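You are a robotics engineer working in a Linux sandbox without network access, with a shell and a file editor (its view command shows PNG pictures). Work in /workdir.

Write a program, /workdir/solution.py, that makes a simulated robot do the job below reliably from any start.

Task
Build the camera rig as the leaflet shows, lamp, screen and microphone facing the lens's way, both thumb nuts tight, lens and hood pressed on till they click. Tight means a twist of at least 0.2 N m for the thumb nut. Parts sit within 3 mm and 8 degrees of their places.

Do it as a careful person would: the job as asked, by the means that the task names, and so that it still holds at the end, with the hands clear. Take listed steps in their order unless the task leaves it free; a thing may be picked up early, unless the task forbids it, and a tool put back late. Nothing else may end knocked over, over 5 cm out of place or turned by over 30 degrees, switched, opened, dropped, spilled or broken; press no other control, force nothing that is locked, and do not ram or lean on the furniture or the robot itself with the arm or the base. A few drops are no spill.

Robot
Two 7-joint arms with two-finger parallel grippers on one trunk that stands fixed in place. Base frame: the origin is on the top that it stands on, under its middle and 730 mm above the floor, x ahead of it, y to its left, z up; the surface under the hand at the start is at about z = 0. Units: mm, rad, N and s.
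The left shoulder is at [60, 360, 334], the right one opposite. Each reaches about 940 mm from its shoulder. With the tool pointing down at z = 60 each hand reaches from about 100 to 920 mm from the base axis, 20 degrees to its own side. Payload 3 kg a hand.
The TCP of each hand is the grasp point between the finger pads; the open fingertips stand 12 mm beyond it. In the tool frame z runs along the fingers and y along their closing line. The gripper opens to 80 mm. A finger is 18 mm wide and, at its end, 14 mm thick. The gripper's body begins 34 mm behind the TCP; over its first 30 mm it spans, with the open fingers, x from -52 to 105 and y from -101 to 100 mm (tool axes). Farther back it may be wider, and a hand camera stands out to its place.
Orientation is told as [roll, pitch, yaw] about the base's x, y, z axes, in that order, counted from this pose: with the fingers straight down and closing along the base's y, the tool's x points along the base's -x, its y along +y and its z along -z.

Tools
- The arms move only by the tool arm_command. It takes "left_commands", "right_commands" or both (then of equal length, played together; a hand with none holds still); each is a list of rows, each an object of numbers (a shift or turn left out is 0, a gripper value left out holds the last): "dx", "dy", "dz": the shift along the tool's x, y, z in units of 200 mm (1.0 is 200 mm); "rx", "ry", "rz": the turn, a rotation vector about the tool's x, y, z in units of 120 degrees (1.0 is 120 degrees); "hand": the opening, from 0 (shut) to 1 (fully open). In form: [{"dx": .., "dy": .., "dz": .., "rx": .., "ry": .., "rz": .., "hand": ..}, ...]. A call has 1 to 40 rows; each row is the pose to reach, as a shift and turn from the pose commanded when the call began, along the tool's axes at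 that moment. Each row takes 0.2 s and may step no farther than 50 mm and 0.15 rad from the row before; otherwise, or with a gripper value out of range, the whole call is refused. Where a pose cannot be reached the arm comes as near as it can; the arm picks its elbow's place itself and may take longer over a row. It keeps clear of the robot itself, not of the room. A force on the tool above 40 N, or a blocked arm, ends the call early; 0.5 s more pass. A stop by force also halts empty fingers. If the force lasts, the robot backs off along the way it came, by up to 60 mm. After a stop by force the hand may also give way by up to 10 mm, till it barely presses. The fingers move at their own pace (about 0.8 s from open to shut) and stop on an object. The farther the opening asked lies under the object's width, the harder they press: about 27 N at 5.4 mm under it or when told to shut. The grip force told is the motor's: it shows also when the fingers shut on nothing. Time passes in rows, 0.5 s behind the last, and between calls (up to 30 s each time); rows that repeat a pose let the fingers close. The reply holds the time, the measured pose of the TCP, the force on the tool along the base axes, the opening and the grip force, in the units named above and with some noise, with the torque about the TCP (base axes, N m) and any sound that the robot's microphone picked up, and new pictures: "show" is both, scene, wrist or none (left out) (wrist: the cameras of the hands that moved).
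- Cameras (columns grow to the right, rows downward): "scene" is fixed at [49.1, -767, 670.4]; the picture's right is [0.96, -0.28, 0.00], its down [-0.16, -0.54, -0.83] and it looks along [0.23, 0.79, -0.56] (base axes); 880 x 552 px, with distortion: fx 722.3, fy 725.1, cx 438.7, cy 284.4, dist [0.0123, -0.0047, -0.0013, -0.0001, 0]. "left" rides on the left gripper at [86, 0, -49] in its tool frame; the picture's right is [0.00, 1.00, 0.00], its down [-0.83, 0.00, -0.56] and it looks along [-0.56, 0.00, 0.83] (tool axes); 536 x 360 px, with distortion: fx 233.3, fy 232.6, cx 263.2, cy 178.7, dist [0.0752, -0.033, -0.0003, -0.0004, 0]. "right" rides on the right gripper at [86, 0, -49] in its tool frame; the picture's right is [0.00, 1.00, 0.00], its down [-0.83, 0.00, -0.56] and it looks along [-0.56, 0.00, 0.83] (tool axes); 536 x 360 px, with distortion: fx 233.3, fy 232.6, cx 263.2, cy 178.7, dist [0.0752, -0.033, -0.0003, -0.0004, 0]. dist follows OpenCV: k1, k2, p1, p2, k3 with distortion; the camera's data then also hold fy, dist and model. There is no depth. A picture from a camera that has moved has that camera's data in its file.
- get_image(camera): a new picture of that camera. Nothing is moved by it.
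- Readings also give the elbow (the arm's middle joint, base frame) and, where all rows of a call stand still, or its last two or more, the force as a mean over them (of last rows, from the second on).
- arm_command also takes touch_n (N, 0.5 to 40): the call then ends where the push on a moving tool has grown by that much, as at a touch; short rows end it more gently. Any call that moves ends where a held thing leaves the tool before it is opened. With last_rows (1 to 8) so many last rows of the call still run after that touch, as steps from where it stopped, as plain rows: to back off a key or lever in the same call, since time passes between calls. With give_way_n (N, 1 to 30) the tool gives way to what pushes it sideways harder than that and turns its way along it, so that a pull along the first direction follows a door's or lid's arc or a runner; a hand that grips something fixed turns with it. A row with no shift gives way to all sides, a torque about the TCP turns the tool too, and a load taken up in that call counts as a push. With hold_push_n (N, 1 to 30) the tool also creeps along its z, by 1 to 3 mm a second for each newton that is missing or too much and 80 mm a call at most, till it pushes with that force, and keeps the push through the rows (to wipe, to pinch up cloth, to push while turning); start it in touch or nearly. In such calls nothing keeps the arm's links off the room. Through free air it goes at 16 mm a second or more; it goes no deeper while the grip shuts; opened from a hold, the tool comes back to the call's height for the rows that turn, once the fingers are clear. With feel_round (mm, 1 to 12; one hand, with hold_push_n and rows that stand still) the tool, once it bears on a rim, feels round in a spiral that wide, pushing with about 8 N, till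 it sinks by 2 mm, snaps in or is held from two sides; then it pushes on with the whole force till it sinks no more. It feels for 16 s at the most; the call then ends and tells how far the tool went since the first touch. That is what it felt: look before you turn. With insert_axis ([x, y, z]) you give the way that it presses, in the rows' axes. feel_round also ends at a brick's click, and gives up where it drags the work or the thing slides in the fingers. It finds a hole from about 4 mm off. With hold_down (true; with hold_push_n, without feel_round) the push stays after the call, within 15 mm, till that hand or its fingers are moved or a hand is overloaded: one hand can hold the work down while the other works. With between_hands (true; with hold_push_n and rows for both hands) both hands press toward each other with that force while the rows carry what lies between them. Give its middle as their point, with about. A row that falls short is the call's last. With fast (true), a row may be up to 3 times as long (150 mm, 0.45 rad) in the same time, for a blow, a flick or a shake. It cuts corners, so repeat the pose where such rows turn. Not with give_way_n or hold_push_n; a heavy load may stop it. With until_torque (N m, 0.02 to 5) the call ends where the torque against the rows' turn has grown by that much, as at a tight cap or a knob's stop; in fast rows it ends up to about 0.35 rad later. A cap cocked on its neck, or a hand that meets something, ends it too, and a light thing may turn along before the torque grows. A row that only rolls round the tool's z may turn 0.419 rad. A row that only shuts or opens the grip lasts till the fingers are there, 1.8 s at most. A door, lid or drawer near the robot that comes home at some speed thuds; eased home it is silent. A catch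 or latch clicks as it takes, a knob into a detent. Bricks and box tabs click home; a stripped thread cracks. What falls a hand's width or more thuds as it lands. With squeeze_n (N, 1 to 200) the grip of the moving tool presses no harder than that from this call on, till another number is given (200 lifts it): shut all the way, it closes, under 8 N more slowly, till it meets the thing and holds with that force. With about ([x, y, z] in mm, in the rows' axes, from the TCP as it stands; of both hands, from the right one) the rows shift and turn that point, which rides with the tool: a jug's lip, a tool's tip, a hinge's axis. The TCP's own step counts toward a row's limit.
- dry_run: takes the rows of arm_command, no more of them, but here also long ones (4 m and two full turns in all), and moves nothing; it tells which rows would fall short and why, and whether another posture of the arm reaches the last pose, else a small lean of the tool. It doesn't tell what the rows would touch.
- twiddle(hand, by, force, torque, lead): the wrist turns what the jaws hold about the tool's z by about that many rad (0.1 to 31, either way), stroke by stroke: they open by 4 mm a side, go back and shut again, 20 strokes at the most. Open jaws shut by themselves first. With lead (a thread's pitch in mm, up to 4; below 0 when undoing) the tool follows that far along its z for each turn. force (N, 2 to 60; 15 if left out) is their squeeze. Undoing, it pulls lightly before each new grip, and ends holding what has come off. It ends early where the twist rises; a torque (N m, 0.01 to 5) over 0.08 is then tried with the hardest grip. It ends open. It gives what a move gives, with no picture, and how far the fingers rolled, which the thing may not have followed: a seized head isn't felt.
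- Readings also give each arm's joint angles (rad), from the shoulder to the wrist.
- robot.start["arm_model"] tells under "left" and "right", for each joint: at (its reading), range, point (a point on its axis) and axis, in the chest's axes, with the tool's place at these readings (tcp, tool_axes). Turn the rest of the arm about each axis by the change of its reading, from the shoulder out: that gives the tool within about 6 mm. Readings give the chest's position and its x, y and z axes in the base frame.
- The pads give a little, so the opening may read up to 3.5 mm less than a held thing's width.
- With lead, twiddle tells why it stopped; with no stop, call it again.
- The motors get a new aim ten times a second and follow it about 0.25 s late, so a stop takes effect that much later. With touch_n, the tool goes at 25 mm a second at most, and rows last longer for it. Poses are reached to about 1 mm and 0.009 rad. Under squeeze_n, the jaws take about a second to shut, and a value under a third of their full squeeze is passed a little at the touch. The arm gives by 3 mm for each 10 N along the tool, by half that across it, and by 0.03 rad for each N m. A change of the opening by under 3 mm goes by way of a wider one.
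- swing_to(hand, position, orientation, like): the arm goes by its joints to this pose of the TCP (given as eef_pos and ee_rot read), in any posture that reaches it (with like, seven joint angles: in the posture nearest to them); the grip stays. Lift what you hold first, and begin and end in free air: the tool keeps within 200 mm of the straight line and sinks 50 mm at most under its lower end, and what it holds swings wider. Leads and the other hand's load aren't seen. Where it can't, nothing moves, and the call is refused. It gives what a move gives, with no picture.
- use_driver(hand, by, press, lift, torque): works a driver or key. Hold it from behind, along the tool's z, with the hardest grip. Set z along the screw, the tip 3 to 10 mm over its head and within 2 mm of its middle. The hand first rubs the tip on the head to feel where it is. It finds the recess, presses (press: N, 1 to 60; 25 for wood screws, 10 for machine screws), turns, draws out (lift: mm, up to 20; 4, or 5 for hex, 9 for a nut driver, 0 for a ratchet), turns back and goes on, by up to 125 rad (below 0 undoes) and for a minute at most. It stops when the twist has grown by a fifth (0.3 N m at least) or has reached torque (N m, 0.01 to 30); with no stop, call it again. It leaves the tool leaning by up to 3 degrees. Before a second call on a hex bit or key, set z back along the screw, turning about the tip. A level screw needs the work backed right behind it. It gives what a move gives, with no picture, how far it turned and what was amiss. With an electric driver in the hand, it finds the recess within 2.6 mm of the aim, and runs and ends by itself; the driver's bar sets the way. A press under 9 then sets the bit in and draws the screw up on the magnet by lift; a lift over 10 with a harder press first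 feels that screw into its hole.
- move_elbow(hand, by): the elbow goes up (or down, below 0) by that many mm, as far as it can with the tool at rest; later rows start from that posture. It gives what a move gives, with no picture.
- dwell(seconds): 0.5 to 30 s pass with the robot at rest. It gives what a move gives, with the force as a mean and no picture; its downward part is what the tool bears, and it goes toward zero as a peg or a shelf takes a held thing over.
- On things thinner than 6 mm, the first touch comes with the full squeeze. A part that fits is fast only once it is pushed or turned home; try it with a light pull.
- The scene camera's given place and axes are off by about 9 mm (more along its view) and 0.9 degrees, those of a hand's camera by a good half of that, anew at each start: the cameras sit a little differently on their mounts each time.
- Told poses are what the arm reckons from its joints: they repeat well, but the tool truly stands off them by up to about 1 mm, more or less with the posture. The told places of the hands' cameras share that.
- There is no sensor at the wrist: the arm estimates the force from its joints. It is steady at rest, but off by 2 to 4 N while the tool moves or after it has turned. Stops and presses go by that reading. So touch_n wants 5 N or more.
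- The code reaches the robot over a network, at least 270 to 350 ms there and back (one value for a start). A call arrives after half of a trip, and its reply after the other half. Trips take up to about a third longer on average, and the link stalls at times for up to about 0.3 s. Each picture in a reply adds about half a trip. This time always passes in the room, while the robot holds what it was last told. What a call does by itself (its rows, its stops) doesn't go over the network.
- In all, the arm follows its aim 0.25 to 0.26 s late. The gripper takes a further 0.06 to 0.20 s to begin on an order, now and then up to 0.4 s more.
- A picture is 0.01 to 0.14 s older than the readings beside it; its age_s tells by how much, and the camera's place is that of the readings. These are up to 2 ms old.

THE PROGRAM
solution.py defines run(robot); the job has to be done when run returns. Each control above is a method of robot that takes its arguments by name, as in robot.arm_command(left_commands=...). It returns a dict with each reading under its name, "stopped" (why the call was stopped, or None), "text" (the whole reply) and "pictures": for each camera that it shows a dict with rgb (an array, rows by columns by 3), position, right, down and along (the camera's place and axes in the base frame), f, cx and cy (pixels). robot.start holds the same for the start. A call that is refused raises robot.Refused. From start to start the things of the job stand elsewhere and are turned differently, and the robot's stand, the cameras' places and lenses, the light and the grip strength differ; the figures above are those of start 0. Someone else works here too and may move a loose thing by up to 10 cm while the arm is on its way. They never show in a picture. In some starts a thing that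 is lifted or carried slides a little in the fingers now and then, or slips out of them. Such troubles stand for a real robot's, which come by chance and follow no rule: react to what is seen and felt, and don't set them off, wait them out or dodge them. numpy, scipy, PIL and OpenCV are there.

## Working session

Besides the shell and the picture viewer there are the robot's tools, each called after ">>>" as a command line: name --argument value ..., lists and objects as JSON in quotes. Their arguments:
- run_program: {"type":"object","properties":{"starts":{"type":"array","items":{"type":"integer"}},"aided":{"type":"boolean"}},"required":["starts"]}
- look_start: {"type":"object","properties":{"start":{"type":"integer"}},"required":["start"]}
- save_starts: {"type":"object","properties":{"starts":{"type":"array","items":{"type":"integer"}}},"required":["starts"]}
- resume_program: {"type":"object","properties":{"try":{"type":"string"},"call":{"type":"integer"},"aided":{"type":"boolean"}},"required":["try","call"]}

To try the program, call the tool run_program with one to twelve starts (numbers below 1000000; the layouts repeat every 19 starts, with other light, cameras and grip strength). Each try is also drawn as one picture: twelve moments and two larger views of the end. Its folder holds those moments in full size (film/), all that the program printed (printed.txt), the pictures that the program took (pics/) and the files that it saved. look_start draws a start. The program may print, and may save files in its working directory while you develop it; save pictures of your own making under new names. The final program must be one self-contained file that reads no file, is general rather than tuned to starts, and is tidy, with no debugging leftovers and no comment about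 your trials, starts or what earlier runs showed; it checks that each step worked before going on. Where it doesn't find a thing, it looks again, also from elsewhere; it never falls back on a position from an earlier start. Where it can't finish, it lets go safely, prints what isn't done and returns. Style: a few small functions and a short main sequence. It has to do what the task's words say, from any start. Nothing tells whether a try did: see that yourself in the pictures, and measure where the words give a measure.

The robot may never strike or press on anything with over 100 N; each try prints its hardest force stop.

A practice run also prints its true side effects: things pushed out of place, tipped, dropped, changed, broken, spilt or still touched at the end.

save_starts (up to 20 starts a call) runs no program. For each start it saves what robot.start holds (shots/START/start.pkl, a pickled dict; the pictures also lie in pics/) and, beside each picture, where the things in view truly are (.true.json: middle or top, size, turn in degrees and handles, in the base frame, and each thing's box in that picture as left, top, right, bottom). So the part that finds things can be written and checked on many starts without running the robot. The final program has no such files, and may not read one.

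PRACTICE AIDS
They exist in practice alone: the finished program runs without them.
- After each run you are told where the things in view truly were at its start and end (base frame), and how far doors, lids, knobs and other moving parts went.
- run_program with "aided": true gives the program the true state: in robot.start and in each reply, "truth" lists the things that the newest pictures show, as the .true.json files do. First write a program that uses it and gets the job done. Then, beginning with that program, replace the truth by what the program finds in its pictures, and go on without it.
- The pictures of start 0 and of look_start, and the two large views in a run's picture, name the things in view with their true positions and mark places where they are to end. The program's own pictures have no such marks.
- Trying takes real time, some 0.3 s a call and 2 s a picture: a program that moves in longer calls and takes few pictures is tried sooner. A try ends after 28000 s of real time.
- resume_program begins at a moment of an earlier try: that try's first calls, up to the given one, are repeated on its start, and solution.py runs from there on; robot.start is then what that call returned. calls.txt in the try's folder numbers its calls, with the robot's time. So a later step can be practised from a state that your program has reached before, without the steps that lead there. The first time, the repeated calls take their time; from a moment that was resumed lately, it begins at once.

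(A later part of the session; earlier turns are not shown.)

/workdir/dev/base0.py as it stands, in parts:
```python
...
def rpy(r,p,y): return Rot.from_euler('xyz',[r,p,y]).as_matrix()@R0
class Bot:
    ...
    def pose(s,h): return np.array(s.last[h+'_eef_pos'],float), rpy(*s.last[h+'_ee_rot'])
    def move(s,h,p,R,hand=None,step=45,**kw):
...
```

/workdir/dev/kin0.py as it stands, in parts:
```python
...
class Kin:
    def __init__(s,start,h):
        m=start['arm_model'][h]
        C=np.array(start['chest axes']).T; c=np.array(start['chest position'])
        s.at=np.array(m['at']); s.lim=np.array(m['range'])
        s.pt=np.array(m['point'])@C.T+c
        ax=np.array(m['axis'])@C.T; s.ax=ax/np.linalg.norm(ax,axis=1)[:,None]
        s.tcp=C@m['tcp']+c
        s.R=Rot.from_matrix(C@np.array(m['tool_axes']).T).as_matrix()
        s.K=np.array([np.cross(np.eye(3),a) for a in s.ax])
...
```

```bash
cd /workdir; head -c 700 runs/004_start9/printed.txt; echo; sed -n 2,18p runs/004_start9/printed.txt | cut -c1-200; python3 -c "
import pickle,numpy as np
from PIL import Image
ims=[pickle.load(open(f'runs/004_start9/hand{k}.pkl','rb'))['pictures']['right']['rgb'][::-1,::-1] for k in range(6)]
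Image.fromarray(np.vstack([np.hstack(ims[:3]),np.hstack(ims[3:])])).save('v/a.png')
"
```

```text
[{'name': 'rig baseplate', 'centre': [399.0, -77.0, 69.0], 'size': [200.0, 120.0, 137.0], 'yaw': -180.0, 'tilt': 0, 'foot_top_z': [0.0, 137.0]}, {'name': 'release plate', 'centre': [340.0, 294.0, 11.0], 'size': [70.0, 40.0, 21.0], 'yaw': 120.0, 'tilt': 0, 'foot_top_z': [0.0, 21.0]}, {'name': 'video camera', 'centre': [461.0, 130.0, 39.0], 'size': [110.0, 78.0, 53.0], 'yaw': -98.0, 'tilt': 90, 'foot_top_z': [0.0, 78.0]}, {'name': 'camera battery', 'centre': [673.0, 190.0, 21.0], 'size': [18.0, 30.0, 42.0], 'yaw': -89.0, 'tilt': 0, 'foot_top_z': [0.0, 42.0]}, {'name': 'memory card', 'centre': [465.0, 252.0, 21.0], 'size': [2.0, 24.0, 32.0], 'yaw': -62.0, 'tilt': 0, 'foot_top_z': [5.0, 37.0]}, 
l 1.2 1.9 [0.398, -0.646, 0.171, 2.674, 0.113, 1.107, 0.483] fkerr [-0.2 -0.2  0.6] cmderr [-0.2 -0.2  0.4] [ 0.    -0.002  0.002] [0.0, 0.8, 0.2]
r 2.2 3.8 [0.072, -0.84, 0.122, 2.796, 0.096, 1.182, 0.115] fkerr [0.1 0.2 0.4] cmderr [-0.1 -0.1 -0.2] [-0.002 -0.002 -0.   ] [1.1, 0.0, 0.6]
r2 4.2 7.5 [1.121, -0.714, -0.44, 2.78, 0.597, 0.553, -1.311] fkerr [-0.1  0.4  0.5] cmderr [ 0.1 -0.7 -0.1] [-0.003   0.0014 -0.0004] [-0.1, -4.3, -0.9]
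l0 6.1 8.7 [0.396, -0.642, 0.171, 2.672, 0.113, 1.108, 0.483] fkerr [ 0.1  0.3 -0. ] cmderr [ 0.2 -0.5  0.5] [0. 0. 0.] [-0.2, -0.6, -1.6]
7.3
l1 8.7 11.5 [0.225, -0.667, 0.328, 2.667, 0.22, 1.127, 1.176] fkerr [0.  0.5 0.1] cmderr [ 0.2 -0.6  0.5] [ 0.0042  0.0014 -0.0004] [2.3, 2.6, -0.5]
9.7
l2 11.5 14.3 [0.054, -0.716, 0.48, 2.663, 0.339, 1.154, 1.862] fkerr [ 0.1 -0.2  0.6] cmderr [ 0.1 -0.1  0.4] [-0.002  -0.002   0.0032] [3.9, 3.9, 0.8]
13.0
l3 15.5 19.3 [0.569, -0.634, 0.012, 2.676, 0.005, 1.1, -0.209] fkerr [-0.2  0.5 -0.3] cmderr [ 0.1 -0.6  0.1] [ 0.0021 -0.0021  0.0004] [-1.8, -2.5, -2.6]
16.5
l4 18.4 22.1 [0.728, -0.642, -0.136, 2.677, -0.093, 1.101, -0.909] fkerr [-0.4 -0.1 -0.1] cmderr [ 0.3 -0.1  0.1] [-0.002  -0.003   0.0038] [-1.4, -4.2, -3.4]
19.2
l5 20.3 24.5 [0.815, -0.651, -0.218, 2.674, -0.145, 1.11, -1.293] fkerr [-0.3  0.1 -0.3] cmderr [ 0.1 -0.1  0.7] [-0.0027 -0.001   0.001 ] [-1.6, -4.1, -3.8]
21.3
l 24.7 29.1 [0.038, -0.859, -0.162, 2.803, -0.129, 1.194, -0.019] fkerr [-0.4 -0.1 -0.1] cmderr [-0.4  0.3  0.1] [-0.003 -0.002  0.002] [1.1, -1.2, -0.5]
right hand would fall short: row 1 (row 1: joint 2 at its end (1 is at the shoulder); short by 129.0 mm and 0.0 rad; no clear posture reaches the last pose from here)
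```

View /workdir/v/a.png

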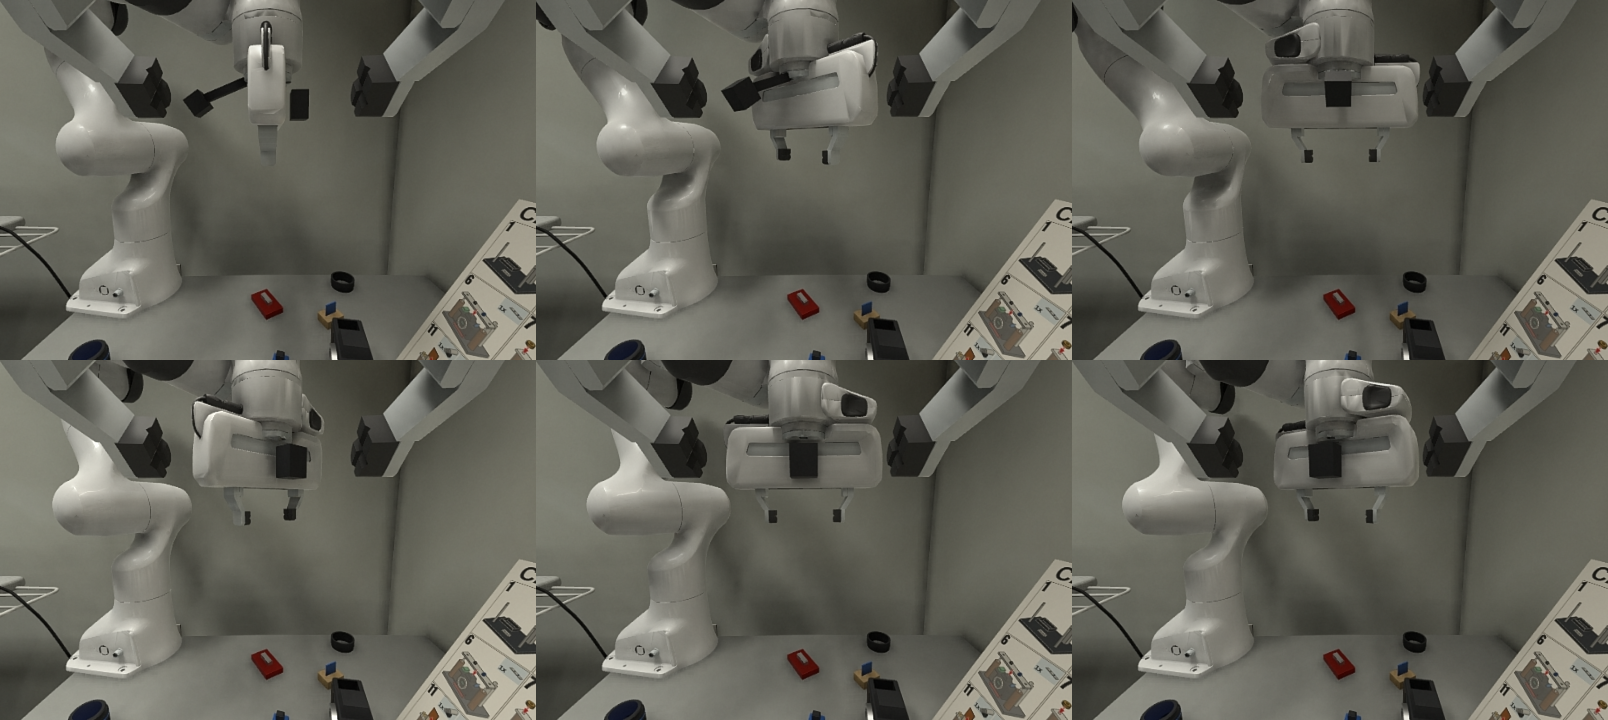

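```bash
cd /workdir; cat > dev/vis0.py <<'EOF'
import numpy as np, cv2, pickle
from PIL import Image
from scipy.spatial.transform import Rotation as Rot
def camR(p):
    return Rot.from_matrix(np.array([p['right'],p['down'],p['along']]).T).as_matrix()
def proj(p,X,R=None,t=None):
    R=camR(p) if R is None else R; t=p['position'] if t is None else t
    c=(X-t)@R; x=c[...,0]/c[...,2]; y=c[...,1]/c[...,2]; r=x*x+y*y
    k1,k2,p1,p2,k3=p['dist']; g=1+k1*r+k2*r*r
    return np.stack([p['f']*(x*g+2*p1*x*y+p2*(r+2*x*x))+p['cx'],p['fy']*(y*g+p1*(r+2*y*y)+2*p2*x*y)+p['cy']],-1)
def ortho(p,o,u,v,ur,vr,s=3,grid=20,R=None,t=None,gain=1):
    U,V=np.meshgrid(np.arange(ur[0],ur[1],1/s),np.arange(vr[0],vr[1],1/s))
    uv=proj(p,o+U[...,None]*u+V[...,None]*v,R,t).astype(np.float32)
    im=cv2.remap(p['rgb'],uv[...,0],uv[...,1],cv2.INTER_CUBIC)
    im=np.clip(255*(im/255.*gain)**.7,0,255).astype(np.uint8)
    if grid:
        ov=im.copy()
        for a in range(-400,800,grid):
            x=int((a-ur[0])*s); y=int((a-vr[0])*s)
            cv2.line(ov,(x,0),(x,9999),(0,255,255),1); cv2.line(ov,(0,y),(9999,y),(0,255,255),1)
        im=cv2.addWeighted(im,.75,ov,.25,0)
        for a in range(-400,800,grid):
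            x=int((a-ur[0])*s); y=int((a-vr[0])*s)
            cv2.putText(im,str(a),(x+1,10),0,.33,(255,255,0),1); cv2.putText(im,str(a),(1,y-2),0,.33,(255,255,0),1)
    return im
EOF
python3 -c "
import sys; sys.path.insert(0,'dev')
from vis0 import *; from base0 import rpy
o=[]
for k,ax in((0,0),(2,1),(4,1)):
    p=pickle.load(open(f'runs/004_start9/hand{k}.pkl','rb'))['pictures']['right']; st=pickle.load(open(f'runs/004_start9/hand{k}_state.pkl','rb'))
    R=rpy(*st['left_ee_rot']); t=np.array(st['left_eef_pos'])
    o.append(ortho(p,t,R[:,ax],R[:,2],(-130,140),(-220,30),2))
Image.fromarray(np.hstack(o)).save('v/a.png')
"
```

```text
(no output)
```

View /workdir/v/a.png

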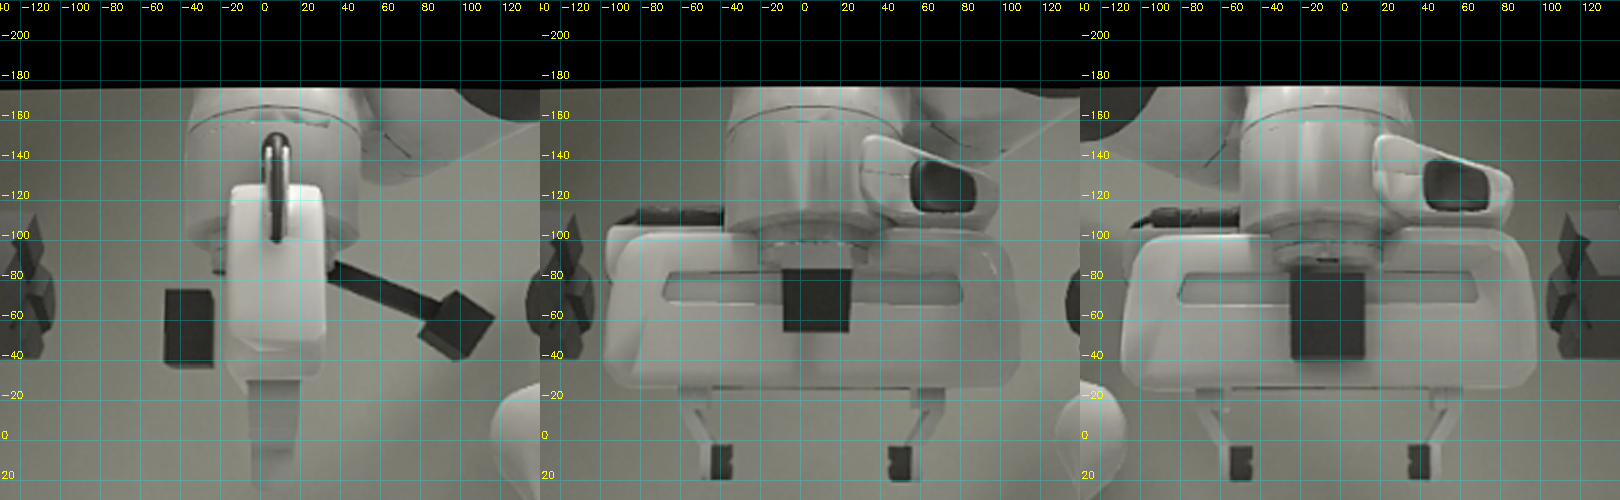

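```bash
cd /workdir && cat >> dev/base0.py <<'EOF'
CAM=np.array([86,0,-49.]); TILT=np.arctan2(.5617,.8274)
def view(cam,yaw,elev):
    """tool pose with camera at cam, heading yaw, looking elev deg below the horizon"""
    R=rpy(0,np.radians(elev)-(np.pi/2-TILT),np.radians(yaw))
    return np.array(cam,float)-R@CAM,R
EOF
cat > solution.py <<'EOF'
import sys; sys.path.insert(0,'/workdir/dev')
from base0 import *
def run(robot):
    b=Bot(robot); out=[]
    def shot(cam,yaw,elev):
        r=b.move('right',*view(cam,yaw,elev),show='wrist')
        out.append(dict(pic=r['pictures']['right'],pose=b.pose('right'),q=r['right_joint angles']))
    b.move('left',[400,300,380],rpy(0,0,0)); b.move('left',[330,560,420],rpy(0,0,0))
    for c in [([380,-380,380],0,85),([250,-300,360],0,85),([230,-120,380],20,85),([260,60,380],40,85),([400,120,380],50,85),([420,-60,380],30,80),
              ([430,-150,290],0,35),([430,0,290],0,35),([440,60,290],-25,35),([450,-200,290],35,35),([470,-230,330],70,55),([480,-100,330],20,60),([480,70,340],-60,55),([480,60,360],-90,70)]:
        shot(*c)
    # leaflet panels close up
    for z,x in((275,535),(215,500)):
        for y in(90,-50,-190):
            shot([x,y,z],0,30 if z>250 else 38)
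    pickle.dump(out,open('views.pkl','wb'))
EOF
python3 -c "
import sys; sys.path.insert(0,'dev')
from vis0 import *
p=pickle.load(open('shots/9/start.pkl','rb'))['pictures']
o=[ortho(p[c],np.zeros(3),np.array([0,1.,0]),np.array([1.,0,0]),(-500,400),(400,760),.9,50) for c in ('left','right')]
Image.fromarray(np.hstack(o)).save('v/a.png')
"
```

```text
(no output)
```

View /workdir/v/a.png

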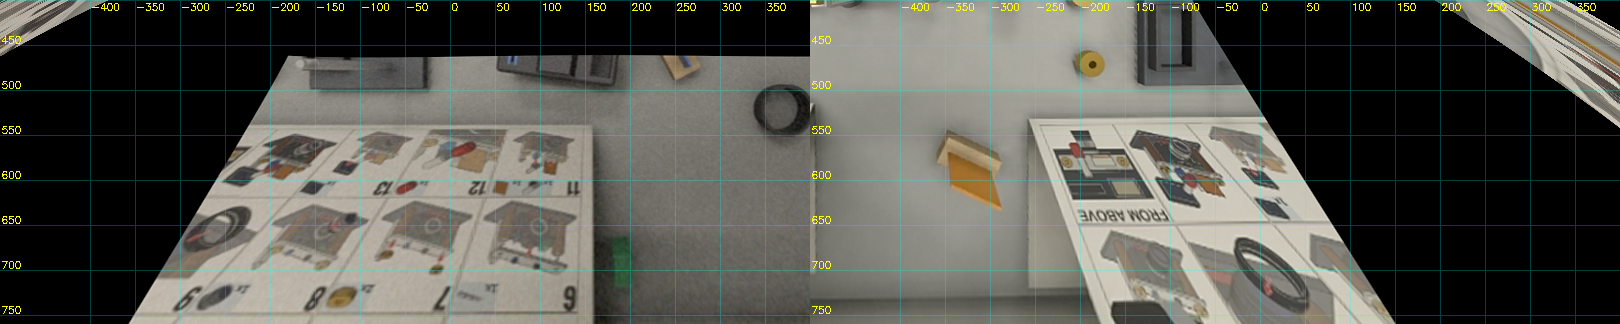

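>>> run_program --starts '[9]'

```text
start 9: the program ran to its end; ended at 52 s after 22 calls; force stops 1, the hardest at 40 N; side effects: none; picture: runs/005_start9/film.png
truly, at the start (base frame, mm): rig baseplate middle [399.0, -77.0, 69.0], turned -180.0 degrees; release plate middle [340.0, 294.0, 11.0], turned 120.0 degrees; video camera middle [461.0, 130.0, 39.0], turned -98.0 degrees; camera battery middle [673.0, 190.0, 21.0], turned -89.0 degrees; memory card middle [465.0, 252.0, 21.0], turned -62.0 degrees; side grip middle [387.0, -370.0, 45.0], turned -106.0 degrees; side grip middle [381.0, -279.0, 45.0], turned 115.0 degrees; bridge bar middle [259.0, -60.0, 10.0], turned 89.0 degrees; amber filter middle [579.0, -329.0, 34.0], turned -116.0 degrees; shock mount middle [364.0, 151.0, 17.0], turned -104.0 degrees; microphone middle [201.0, -232.0, 18.0], turned 130.0 degrees; windscreen middle [334.0, -212.0, 20.0], turned 77.0 degrees; monitor middle [154.0, 22.0, 31.0], turned -13.0 degrees; power bank middle [251.0, -395.0, 20.0], turned 12.0 degrees; thumb nut middle [398.0, -203.0, 7.0], turned 36.0 degrees; thumb nut middle [475.0, -193.0, 7.0], turned 108.0 degrees
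truly, at the end (base frame, mm): rig baseplate middle [399.0, -77.0, 69.0], turned -180.0 degrees; release plate middle [340.0, 294.0, 11.0], turned 120.0 degrees; video camera middle [461.0, 130.0, 39.0], turned -98.0 degrees; camera battery middle [673.0, 190.0, 21.0], turned -89.0 degrees; memory card middle [465.0, 252.0, 21.0], turned -62.0 degrees; side grip middle [387.0, -370.0, 45.0], turned -106.0 degrees; side grip middle [381.0, -279.0, 45.0], turned 115.0 degrees; bridge bar middle [259.0, -60.0, 10.0], turned 89.0 degrees; amber filter middle [579.0, -329.0, 34.0], turned -116.0 degrees; shock mount middle [364.0, 151.0, 17.0], turned -104.0 degrees; microphone middle [201.0, -232.0, 18.0], turned 130.0 degrees; windscreen middle [334.0, -212.0, 20.0], turned 77.0 degrees; monitor middle [154.0, 22.0, 31.0], turned -13.0 degrees; power bank middle [251.0, -395.0, 20.0], turned 12.0 degrees; thumb nut middle [398.0, -203.0, 7.0], turned 36.0 degrees; thumb nut middle [475.0, -193.0, 7.0], turned 108.0 degrees
stopped stopped in row 7 (left hand): the force on the tool passed its limit at 40 N (the readings are from after the stop); the commanded pose is now the measured one 63.28017066980779
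```

```bash
cd /workdir; python3 -c "
import sys,glob; sys.path.insert(0,'dev')
from vis0 import *
V=pickle.load(open(sorted(glob.glob('runs/*/views.pkl'))[-1],'rb'))
ims=[v['pic']['rgb'][::-1,::-1] for v in V]
Image.fromarray(np.vstack([np.hstack(ims[:3]),np.hstack(ims[3:6])])).save('v/a.png')
"
```

```text
(no output)
```

View /workdir/v/a.png

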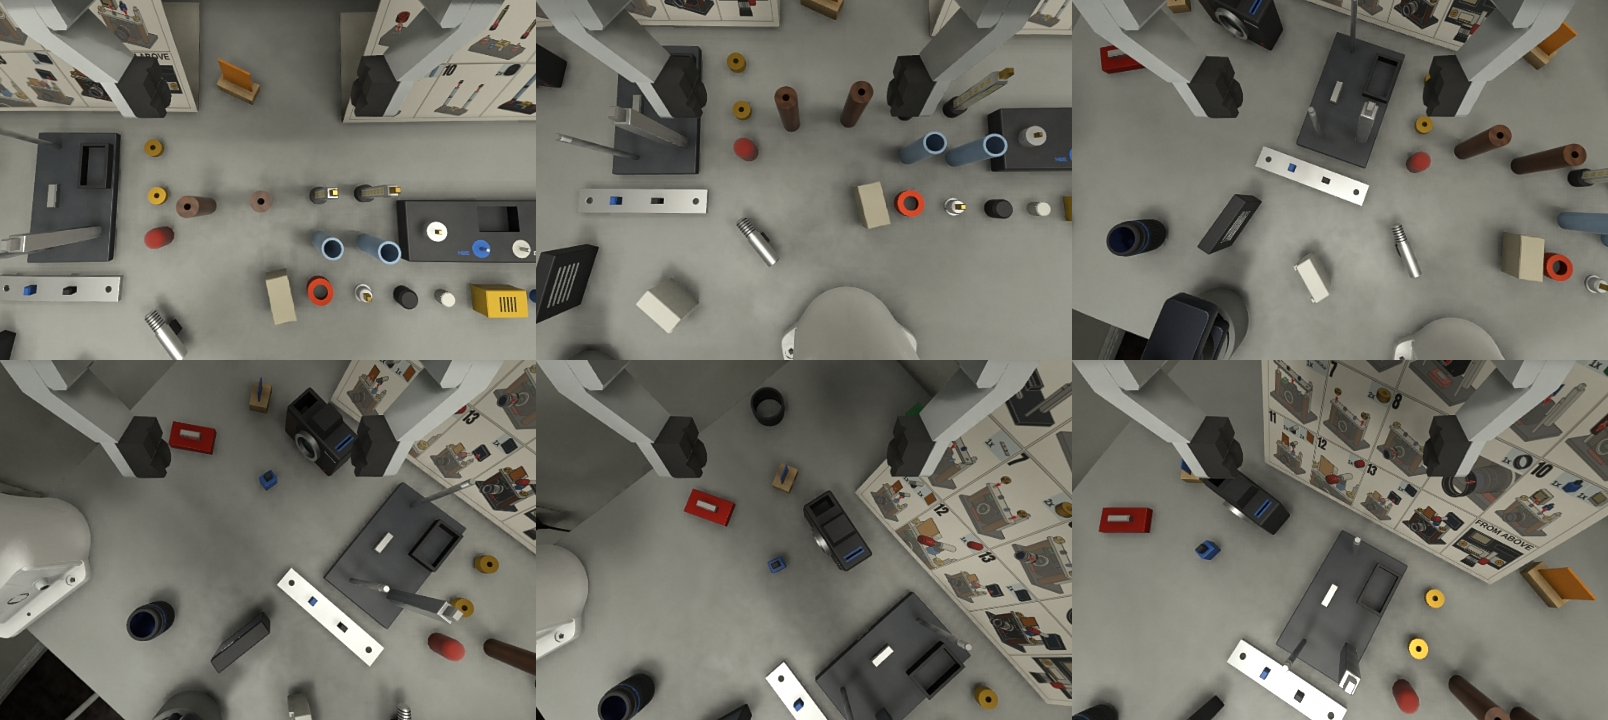

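```bash
cd /workdir; cat >> dev/vis0.py <<'EOF'
from scipy.optimize import least_squares
def undist(p,uv):
    K=np.array([[p['f'],0,p['cx']],[0,p['fy'],p['cy']],[0,0,1]])
    return cv2.undistortPointsIter(np.asarray(uv,np.float64).reshape(-1,1,2),K,np.array(p['dist'],float),None,None,(3,30,1e-9)).reshape(-1,2)
def corr(p,x):
    R=camR(p); return R@Rot.from_rotvec(x[:3]).as_matrix(), p['position']+R@x[3:6]
def calib(pics,verbose=True):
    sift=cv2.SIFT_create(contrastThreshold=.02,enable_precise_upscale=True)
    F=[]
    for p in pics:
        g=cv2.cvtColor(p['rgb'],cv2.COLOR_RGB2GRAY); m=np.full(g.shape,255,np.uint8); m[235:]=0
        k,d=sift.detectAndCompute(g,m); F.append((np.c_[undist(p,[a.pt for a in k]),np.ones(len(k))],d))
    bf=cv2.BFMatcher(); I=[];J=[];A=[];B=[]
    for i in range(len(pics)):
        for j in range(i):
            if np.linalg.norm(pics[i]['position']-pics[j]['position'])<40: continue
            for a,b in bf.knnMatch(F[i][1],F[j][1],k=2):
                if a.distance<.7*b.distance: I.append(i);J.append(j);A.append(F[i][0][a.queryIdx]);B.append(F[j][0][a.trainIdx])
    I,J,A,B=map(np.array,(I,J,A,B))
    def res(x,full=False):
        C=[corr(p,x[:6]+(x[6+6*i:12+6*i] if full else 0)) for i,p in enumerate(pics)]; R=np.array([c[0] for c in C]); t=np.array([c[1] for c in C])
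        a=np.einsum('nij,nj->ni',R[I],A); b=np.einsum('nij,nj->ni',R[J],B); d=t[I]-t[J]
        e=(np.cross(a,b)*d).sum(1)
        ga=np.einsum('nji,nj->ni',R[I],np.cross(b,d))[:,:2]; gb=np.einsum('nji,nj->ni',R[J],np.cross(d,a))[:,:2]
        return 233*e/np.sqrt((ga**2).sum(1)+(gb**2).sum(1))
    x=np.zeros(6)
    for fs in(3,1,.4): x=least_squares(res,x,loss='cauchy',f_scale=fs,x_scale=[.01]*3+[3]*3).x
    r=res(x)
    if verbose: print(len(r),'matches; med',np.median(abs(r)).round(3),'inl',(abs(r)<1).mean().round(2),np.degrees(x[:3]).round(3),x[3:].round(2))
    return x
EOF
python3 -c "
import sys,glob; sys.path.insert(0,'dev')
from vis0 import *
V=pickle.load(open('runs/005_start9/views.pkl','rb'))
P=[v['pic'] for v in V]
x=calib(P); calib(P[::2]); calib(P[1::2]); calib(P[:6]); calib(P[6:14])
np.save('dev/cal9r.npy',x)
o=np.array([537,-50,0.]); u=np.array([0,-1.,0]); v=-np.array([.5,0,.866])
rows=[]
for idx,vr in(([14,15,16],(-265,-90)),([17,18,19],(-95,-5))):
    r=[]
    for k,ur in zip(idx,((-205,-40),(-40,40),(40,205))):
        R,t=corr(P[k],x); r.append(ortho(P[k],o,u,v,ur,vr,4,0,R,t))
    rows.append(np.hstack(r))
Image.fromarray(np.vstack(rows)).save('v/a.png')
"
```

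```text
9447 matches; med 0.365 inl 0.64 [-0.228  0.212  0.475] [-5.75  5.28 -3.69]
2121 matches; med 0.41 inl 0.6 [-0.145  0.212  0.474] [-5.78  5.78 -3.56]
1974 matches; med 0.385 inl 0.62 [-0.275  0.245  0.498] [-5.94  5.07 -3.91]
336 matches; med 12.919 inl 0.29 [-0.302  0.189  0.623] [-7.01  4.41 -4.94]
2686 matches; med 0.212 inl 0.78 [-0.246  0.102  0.436] [-5.13  4.92 -3.46]
```

View /workdir/v/a.png

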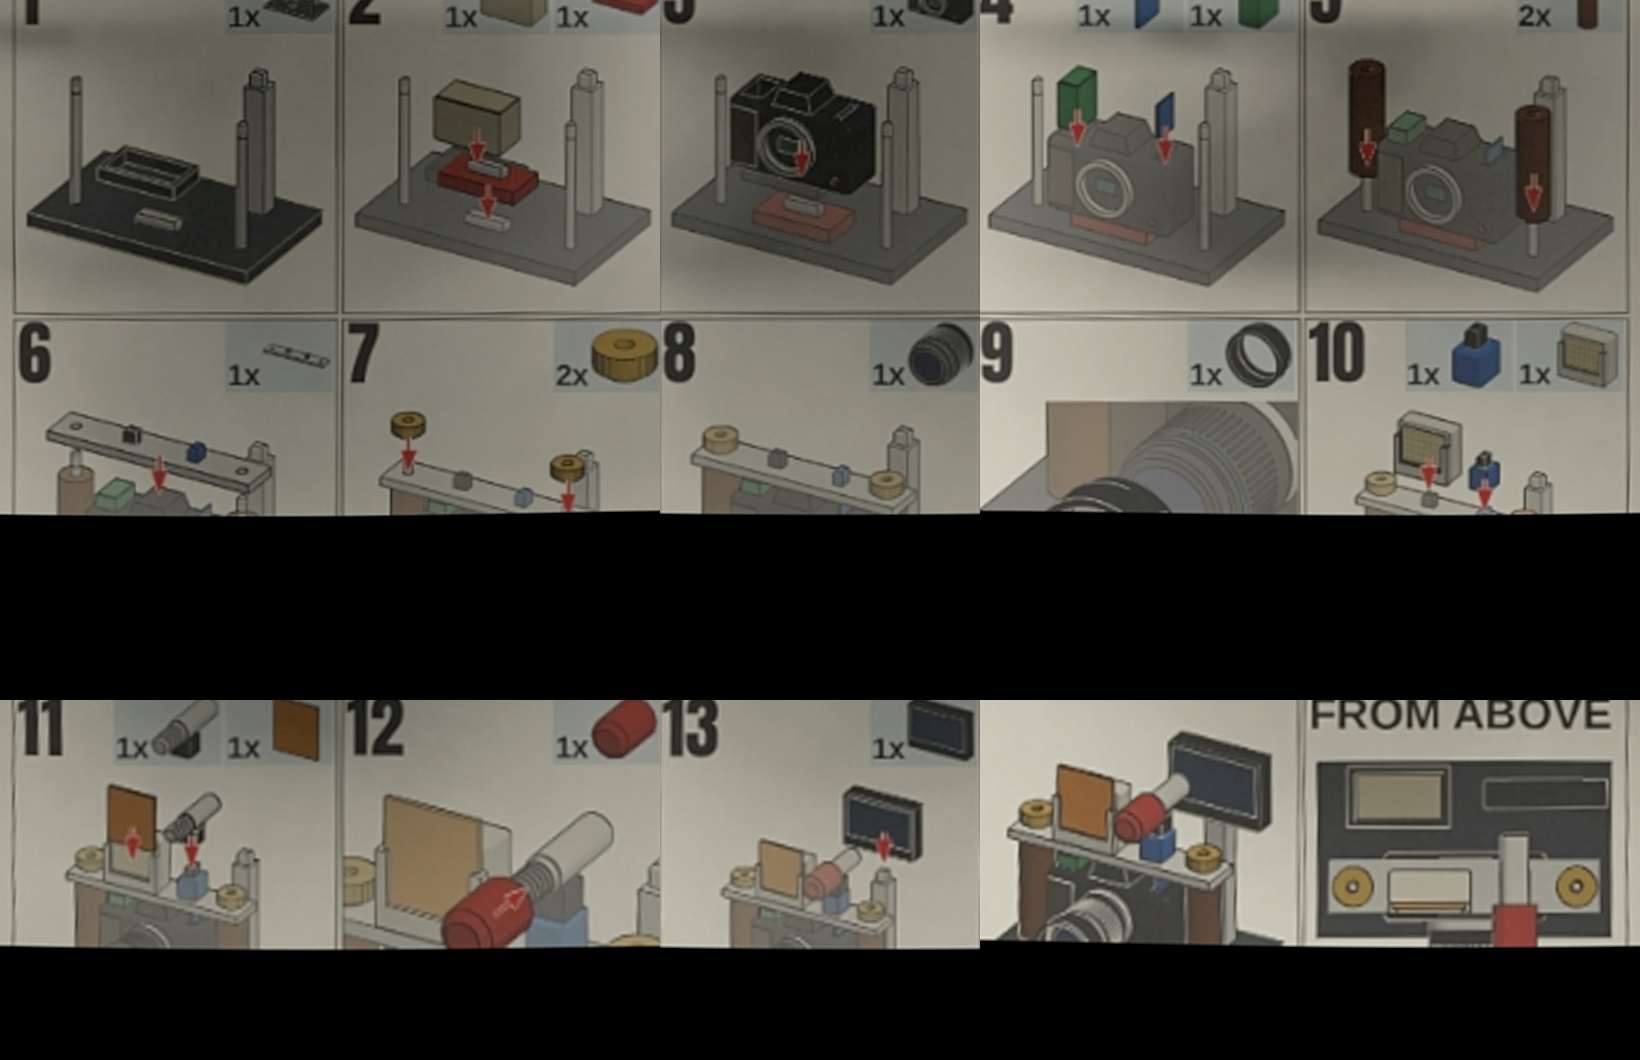

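```bash
cd /workdir; python3 -c "
import sys,glob; sys.path.insert(0,'dev')
from vis0 import *
V=pickle.load(open('runs/005_start9/views.pkl','rb'))
P=[v['pic'] for v in V]
x=np.load('dev/cal9r.npy')
o=np.array([537,-50,0.]); u=np.array([0,-1.,0]); v=-np.array([.5,0,.866])
rows=[]
for idx,vr in(([17,18,19],(-178,-92)),([7,6,6],(-95,-5))):
    r=[]
    for k,ur in zip(idx,((-205,-40),(-40,40),(40,205))):
        R,t=corr(P[k],x); r.append(ortho(P[k],o,u,v,ur,vr,4,0,R,t))
    rows.append(np.hstack(r))
Image.fromarray(np.vstack(rows)).save('v/a.png')
"
```

```text
(no output)
```

View /workdir/v/a.png

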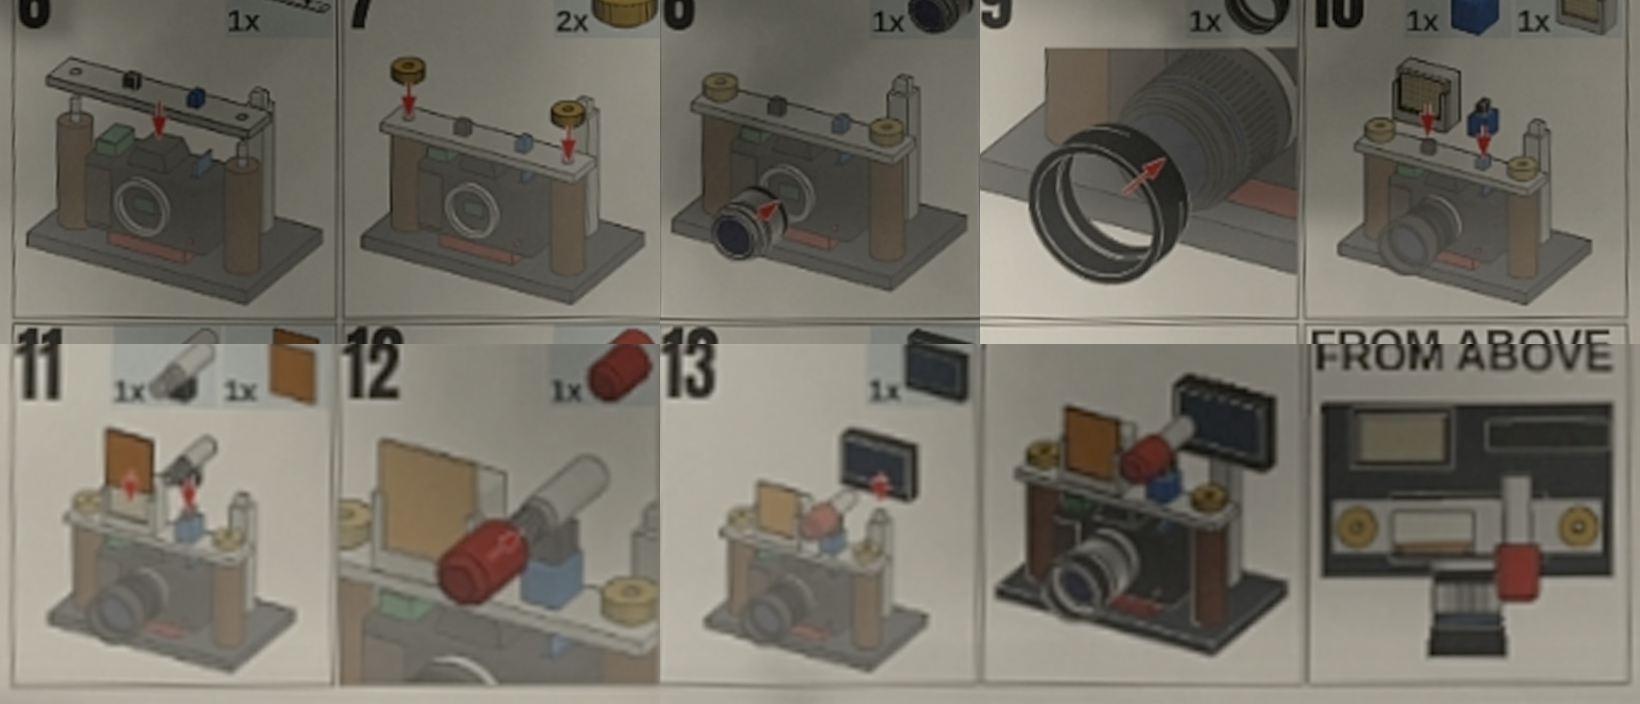

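```bash
cd /workdir
cat > dev/a_geometry.py <<'EOF'
import itertools

import cv2
import numpy as np
from scipy import ndimage
from scipy.optimize import least_squares
from scipy.spatial import cKDTree
from scipy.spatial.transform import Rotation

# ---------------------------------------------------------------- poses (4 x 4, mm)

X, Y, Z = np.eye(3)
RNG = np.random.default_rng(0)


class Trouble(Exception):
    """A step did not work out."""


def frame(p=(0, 0, 0), R=np.eye(3)):
    T = np.eye(4)
    T[:3, :3], T[:3, 3] = R, p
    return T


def shift(x=0.0, y=0.0, z=0.0):
    return frame((x, y, z))


def turn(axis, degrees):
    return frame(R=Rotation.from_rotvec(np.radians(degrees) * axis).as_matrix())


def nudge(v):
    """Pose from a shift (mm) and a rotation vector (degrees)."""
    return frame(v[:3], Rotation.from_rotvec(np.radians(v[3:])).as_matrix())


def inv(T):
    return np.linalg.inv(T)


def apply(T, points):
    return points @ np.swapaxes(T[..., :3, :3], -1, -2) + (T[:3, 3] if T.ndim == 2 else T[..., None, :3, 3])


def moved(T, offset):
    T = T.copy()
    T[..., :3, 3] += offset
    return T


def unit(v):
    return v / np.maximum(np.linalg.norm(v, axis=-1, keepdims=True), 1e-9)


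def gap(A, B):
    """Shift (mm) and rotation vector (degrees) from A to B in A's axes."""
    D = inv(A) @ B
    return np.r_[D[:3, 3], np.degrees(Rotation.from_matrix(D[:3, :3]).as_rotvec())]


def heading(T):
    return np.degrees(np.arctan2(T[1, 0], T[0, 0]))


def span(lo, hi, step):
    return np.linspace(lo, hi, int(np.ceil(abs(hi - lo) / step)) + 1)


def grid(*axes):
    return np.stack(np.meshgrid(*axes, indexing='ij'), -1).reshape(-1, len(axes))


TOOL_DOWN = turn(Y, 180)
EOF
cat > dev/c_arm.py <<'EOF'
from a_geometry import *
# ---------------------------------------------------------------- the arm's shape and kinematics


def balls(xs, ys, zs, radius):
    centres = grid(np.atleast_1d(xs), np.atleast_1d(ys), np.atleast_1d(zs))
    return np.c_[centres, np.full(len(centres), radius)]


HAND_BALLS = np.vstack([
    balls((-10, 10), span(-94, 94, 10), -42, 8.5), balls(0, span(-84, 84, 14), (-56, -74), 20),
    balls(0, span(-82, 82, 16), -96, 24), balls(0, 0, (-95, -110), 36), balls(0, 0, (-135, -165), 50),
    balls(0, (-50, -72, -92), -118, 14), balls(45, 45, -135, 32),
    balls(-41, (-7, 7), (-53, -63, -73), 13.5), balls(92, 0, -63, 22),
    *[balls(x, 0, -92 + 0.44 * (x - 30), 8) for x in span(30, 80, 8)]])
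FINGER_BALLS = np.vstack([
    balls((-6, 0, 6), (3.5, 10.5), (8.5, 3, -3), 3.7), balls((-5, 0, 5), 13, -10, 5),
    balls((-5, 5), 16, -17, 6.5), balls((-4, 4), 19, (-25, -32), 8)])


def hand_balls(opening):
    """Spheres (x, y, z, radius) that cover the gripper, in the tool frame."""
    finger = FINGER_BALLS + [0, opening / 2, 0, 0]
    return np.vstack([HAND_BALLS, finger, finger * [1, -1, 1, 1]])


class Chain:
    """Forward and inverse kinematics of one arm, for many postures at once."""

    def __init__(self, start, side):
        model = start['arm_model'][side]
        chest = frame(start['chest position'], np.array(start['chest axes']).T)
        self.at, self.limits = np.array(model['at']), np.array(model['range'])
        self.points = apply(chest, np.array(model['point']))
        self.axes = unit(np.array(model['axis']) @ chest[:3, :3].T)
        self.tool = chest @ frame(model['tcp'], Rotation.from_matrix(np.array(model['tool_axes']).T).as_matrix())
        self.cross = np.array([np.cross(np.eye(3), axis) for axis in self.axes])

    def forward(self, q):
        """Tool poses, joint places and joint axes."""
        R, t, places, axes = np.eye(3)[None].repeat(len(q), 0), np.zeros((len(q), 3)), [], []
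        for point, axis, K, angle in zip(self.points, self.axes, self.cross, (q - self.at).T[..., None, None]):
            places.append(R @ point + t)
            axes.append(R @ axis)
            R = R @ (np.eye(3) + np.sin(angle) * K + (1 - np.cos(angle)) * (K @ K))
            t = places[-1] - R @ point
        T = np.eye(4)[None].repeat(len(q), 0)
        T[:, :3, :3], T[:, :3, 3] = R, t
        return T @ self.tool, np.stack(places, 1), np.stack(axes, 1)

    def slack(self, q):
        return np.minimum(q - self.limits[:, 0], self.limits[:, 1] - q).min(-1)

    def solve(self, goals, q, rounds=12, relax=0.0):
        """Postures near q for the goals, and whether they reach; relax draws them off the joint limits."""
        middle, half = self.limits.mean(1), np.ptp(self.limits, axis=1) / 2
        for left in range(rounds, -1, -1):
            T, places, axes = self.forward(q)
            twist = Rotation.from_matrix(goals[..., :3, :3] @ T[:, :3, :3].transpose(0, 2, 1)).as_rotvec()
            error = np.c_[(goals[..., :3, 3] - T[:, :3, 3]) / 300, twist]
            if not left:
                return q, np.linalg.norm(error, axis=1) < 0.003
            Jt = np.concatenate([np.cross(axes, T[:, None, :3, 3] - places) / 300, axes], 2)
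            J = Jt.transpose(0, 2, 1)
            u = (q - middle) / half
            pull = -relax * (left > 3) * (u ** 7 + [0, 0, 0.4, 0, 0.1, 0, 0] * u)
            rest = error[..., None] - J @ pull[..., None]
            step = (Jt @ np.linalg.solve(J @ Jt + 1e-3 * np.eye(6), rest))[..., 0] + pull
            step /= np.maximum(1, np.abs(step).max(1) / 0.5)[:, None]
            q = np.clip(q + step, self.limits[:, 0] + 0.03, self.limits[:, 1] - 0.03)

    def seeds(self, goals):
        """Elbow-up postures that face the goals: three elbow leans and two wrist turns for each."""
        out = goals[:, :3, 3] - 150 * goals[:, :3, 2] - self.points[0]
        bearing, sign = np.arctan2(out[:, 1], out[:, 0]), self.axes[0, 2]
        yaw = np.arctan2(-goals[:, 0, 1], goals[:, 1, 1])
        roll = (sign * (bearing - yaw) + 0.785 + np.pi) % (2 * np.pi) - np.pi - 0.785
        rolls = (np.clip(roll, -3.4, 1.8), np.clip(roll - 2 * np.pi * np.sign(roll + 0.785), -3.4, 1.8))
        one = np.ones(len(goals))
        return np.stack([np.stack([sign * bearing - lean, -0.2 * one, lean * one, 2.3 * one, 0 * one, one, r], 1)
                         for lean in (0, -0.8, 0.8) for r in rolls], 1)

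    def link_balls(self, q):
        """Tool poses and spheres that cover the upper arm, forearm and wrist."""
        T, P, A = self.forward(q)
        along = unit(P[:, 5] - P[:, 3])
        down = T[:, :3, 2]
        wrist = P[:, 6] - 107 * down
        spheres = [(P[:, 1] + s * (P[:, 2] - P[:, 1]), 68) for s in (0.3, 0.55, 0.8)]
        spheres += [(P[:, 3] + s * A[:, 3], 66) for s in (-55, 0, 55)]
        spheres += [(P[:, 5] - s * np.sign((along * A[:, 4]).sum(1))[:, None] * A[:, 4], 66) for s in (300, 235, 170)]
        spheres += [(P[:, 5] - s * along + t * A[:, 5], 60) for s in (0, 85) for t in (-65, 0, 65)]
        spheres += [(wrist, 56), (wrist - 40 * down, 52)]
        return T, np.stack([np.c_[c, np.full(len(q), r)] for c, r in spheres], 1)

    def trunk_balls(self):
        x, y, top = self.points[0]
        return np.vstack([balls(x, y, top, 132), balls(x, y, (130, 200), 78), balls((x - 70, x - 15), (y - 30, y + 30), 45, 88)])
EOF
python3 - <<'EOF'
import sys,pickle,time; sys.path.insert(0,'/workdir/dev')
from c_arm import *
st=pickle.load(open('/workdir/shots/9/start.pkl','rb'))
for side in('left','right'):
    c=Chain(st,side)
    q=np.array([st[side+'_joint angles']]); print(c.forward(q)[0][0].round(2), st[side+'_eef_pos'])
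    G=np.array([shift(400,0,60)@turn(Z,a)@TOOL_DOWN for a in range(0,360,30)])
    S=c.seeds(G); t=time.time()
    q,ok=c.solve(np.repeat(G,6,0),S.reshape(-1,7),25,.5); print(time.time()-t)
    print(ok.reshape(-1,6).astype(int).T); print(np.where(ok,c.slack(q),0).reshape(-1,6).max(1).round(2)); print(q.reshape(-1,6,7)[::2,0].round(2)); print(S[::2,0].round(2))
EOF
```

```text
[[ -1.    -0.    -0.   562.96]
 [ -0.     1.     0.   157.2 ]
 [  0.     0.    -1.   335.17]
 [  0.     0.     0.     1.  ]] [563.4, 157.5, 335.1]
0.028672218322753906
[[1 1 1 1 1 1 1 1 1 1 1 1]
 [0 0 1 1 0 0 0 0 1 1 0 0]
 [1 1 1 1 1 1 1 1 1 1 1 1]
 [0 0 1 1 0 0 0 0 1 1 0 0]
 [1 1 1 1 1 1 1 1 1 1 1 1]
 [0 0 1 1 0 0 0 0 1 1 0 0]]
[0.65 0.66 0.66 0.42 0.67 0.66 0.65 0.65 0.66 0.66 0.65 0.65]
[[ 0.84  0.38 -0.02  2.4   0.03  0.36  0.8 ]
 [ 1.35  0.44 -0.47  2.38  0.5   0.42  1.51]
 [ 0.32  0.43  0.43  2.38 -0.46  0.41 -3.05]
 [ 0.79  0.38  0.02  2.4  -0.02  0.36 -2.31]
 [ 0.81  0.38  0.    2.4  -0.    0.36 -1.28]
 [ 0.81  0.38  0.    2.4  -0.    0.36 -0.23]]
[[ 0.81 -0.2   0.    2.3   0.    1.    0.81]
 [ 0.81 -0.2   0.    2.3   0.    1.    1.8 ]
 [ 0.81 -0.2   0.    2.3   0.    1.   -3.38]
 [ 0.81 -0.2   0.    2.3   0.    1.   -2.33]
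 [ 0.81 -0.2   0.    2.3   0.    1.   -1.28]
 [ 0.81 -0.2   0.    2.3   0.    1.   -0.23]]
[[  -1.     -0.      0.    470.81]
 [  -0.      1.     -0.   -369.35]
 [  -0.     -0.     -1.    256.69]
 [   0.      0.      0.      1.  ]] [470.2, -369.2, 255.9]
0.02640509605407715
[[1 1 1 1 1 1 1 1 1 1 1 1]
 [0 0 0 1 1 0 0 0 0 1 1 0]
 [1 1 1 1 1 1 1 1 1 1 1 1]
 [0 0 0 1 1 0 0 0 0 1 1 0]
 [1 1 1 1 1 1 1 1 1 1 1 1]
 [0 0 0 1 1 0 0 0 0 1 1 0]]
[0.65 0.65 0.65 0.66 0.66 0.65 0.65 0.66 0.67 0.42 0.66 0.66]
[[ 0.84  0.38 -0.02  2.4   0.03  0.36  0.8 ]
 [ 0.81  0.38  0.    2.4  -0.    0.36 -0.23]
 [ 0.81  0.38  0.    2.4  -0.    0.36 -1.28]
 [ 0.79  0.38  0.02  2.4  -0.02  0.36 -2.31]
 [ 0.32  0.43  0.43  2.38 -0.46  0.41 -3.05]
 [ 1.35  0.44 -0.47  2.38  0.5   0.42  1.51]]
[[ 0.81 -0.2   0.    2.3   0.    1.    0.81]
 [ 0.81 -0.2   0.    2.3   0.    1.   -0.23]
 [ 0.81 -0.2   0.    2.3   0.    1.   -1.28]
 [ 0.81 -0.2   0.    2.3   0.    1.   -2.33]
 [ 0.81 -0.2   0.    2.3   0.    1.   -3.37]
 [ 0.81 -0.2   0.    2.3   0.    1.    1.8 ]]
```

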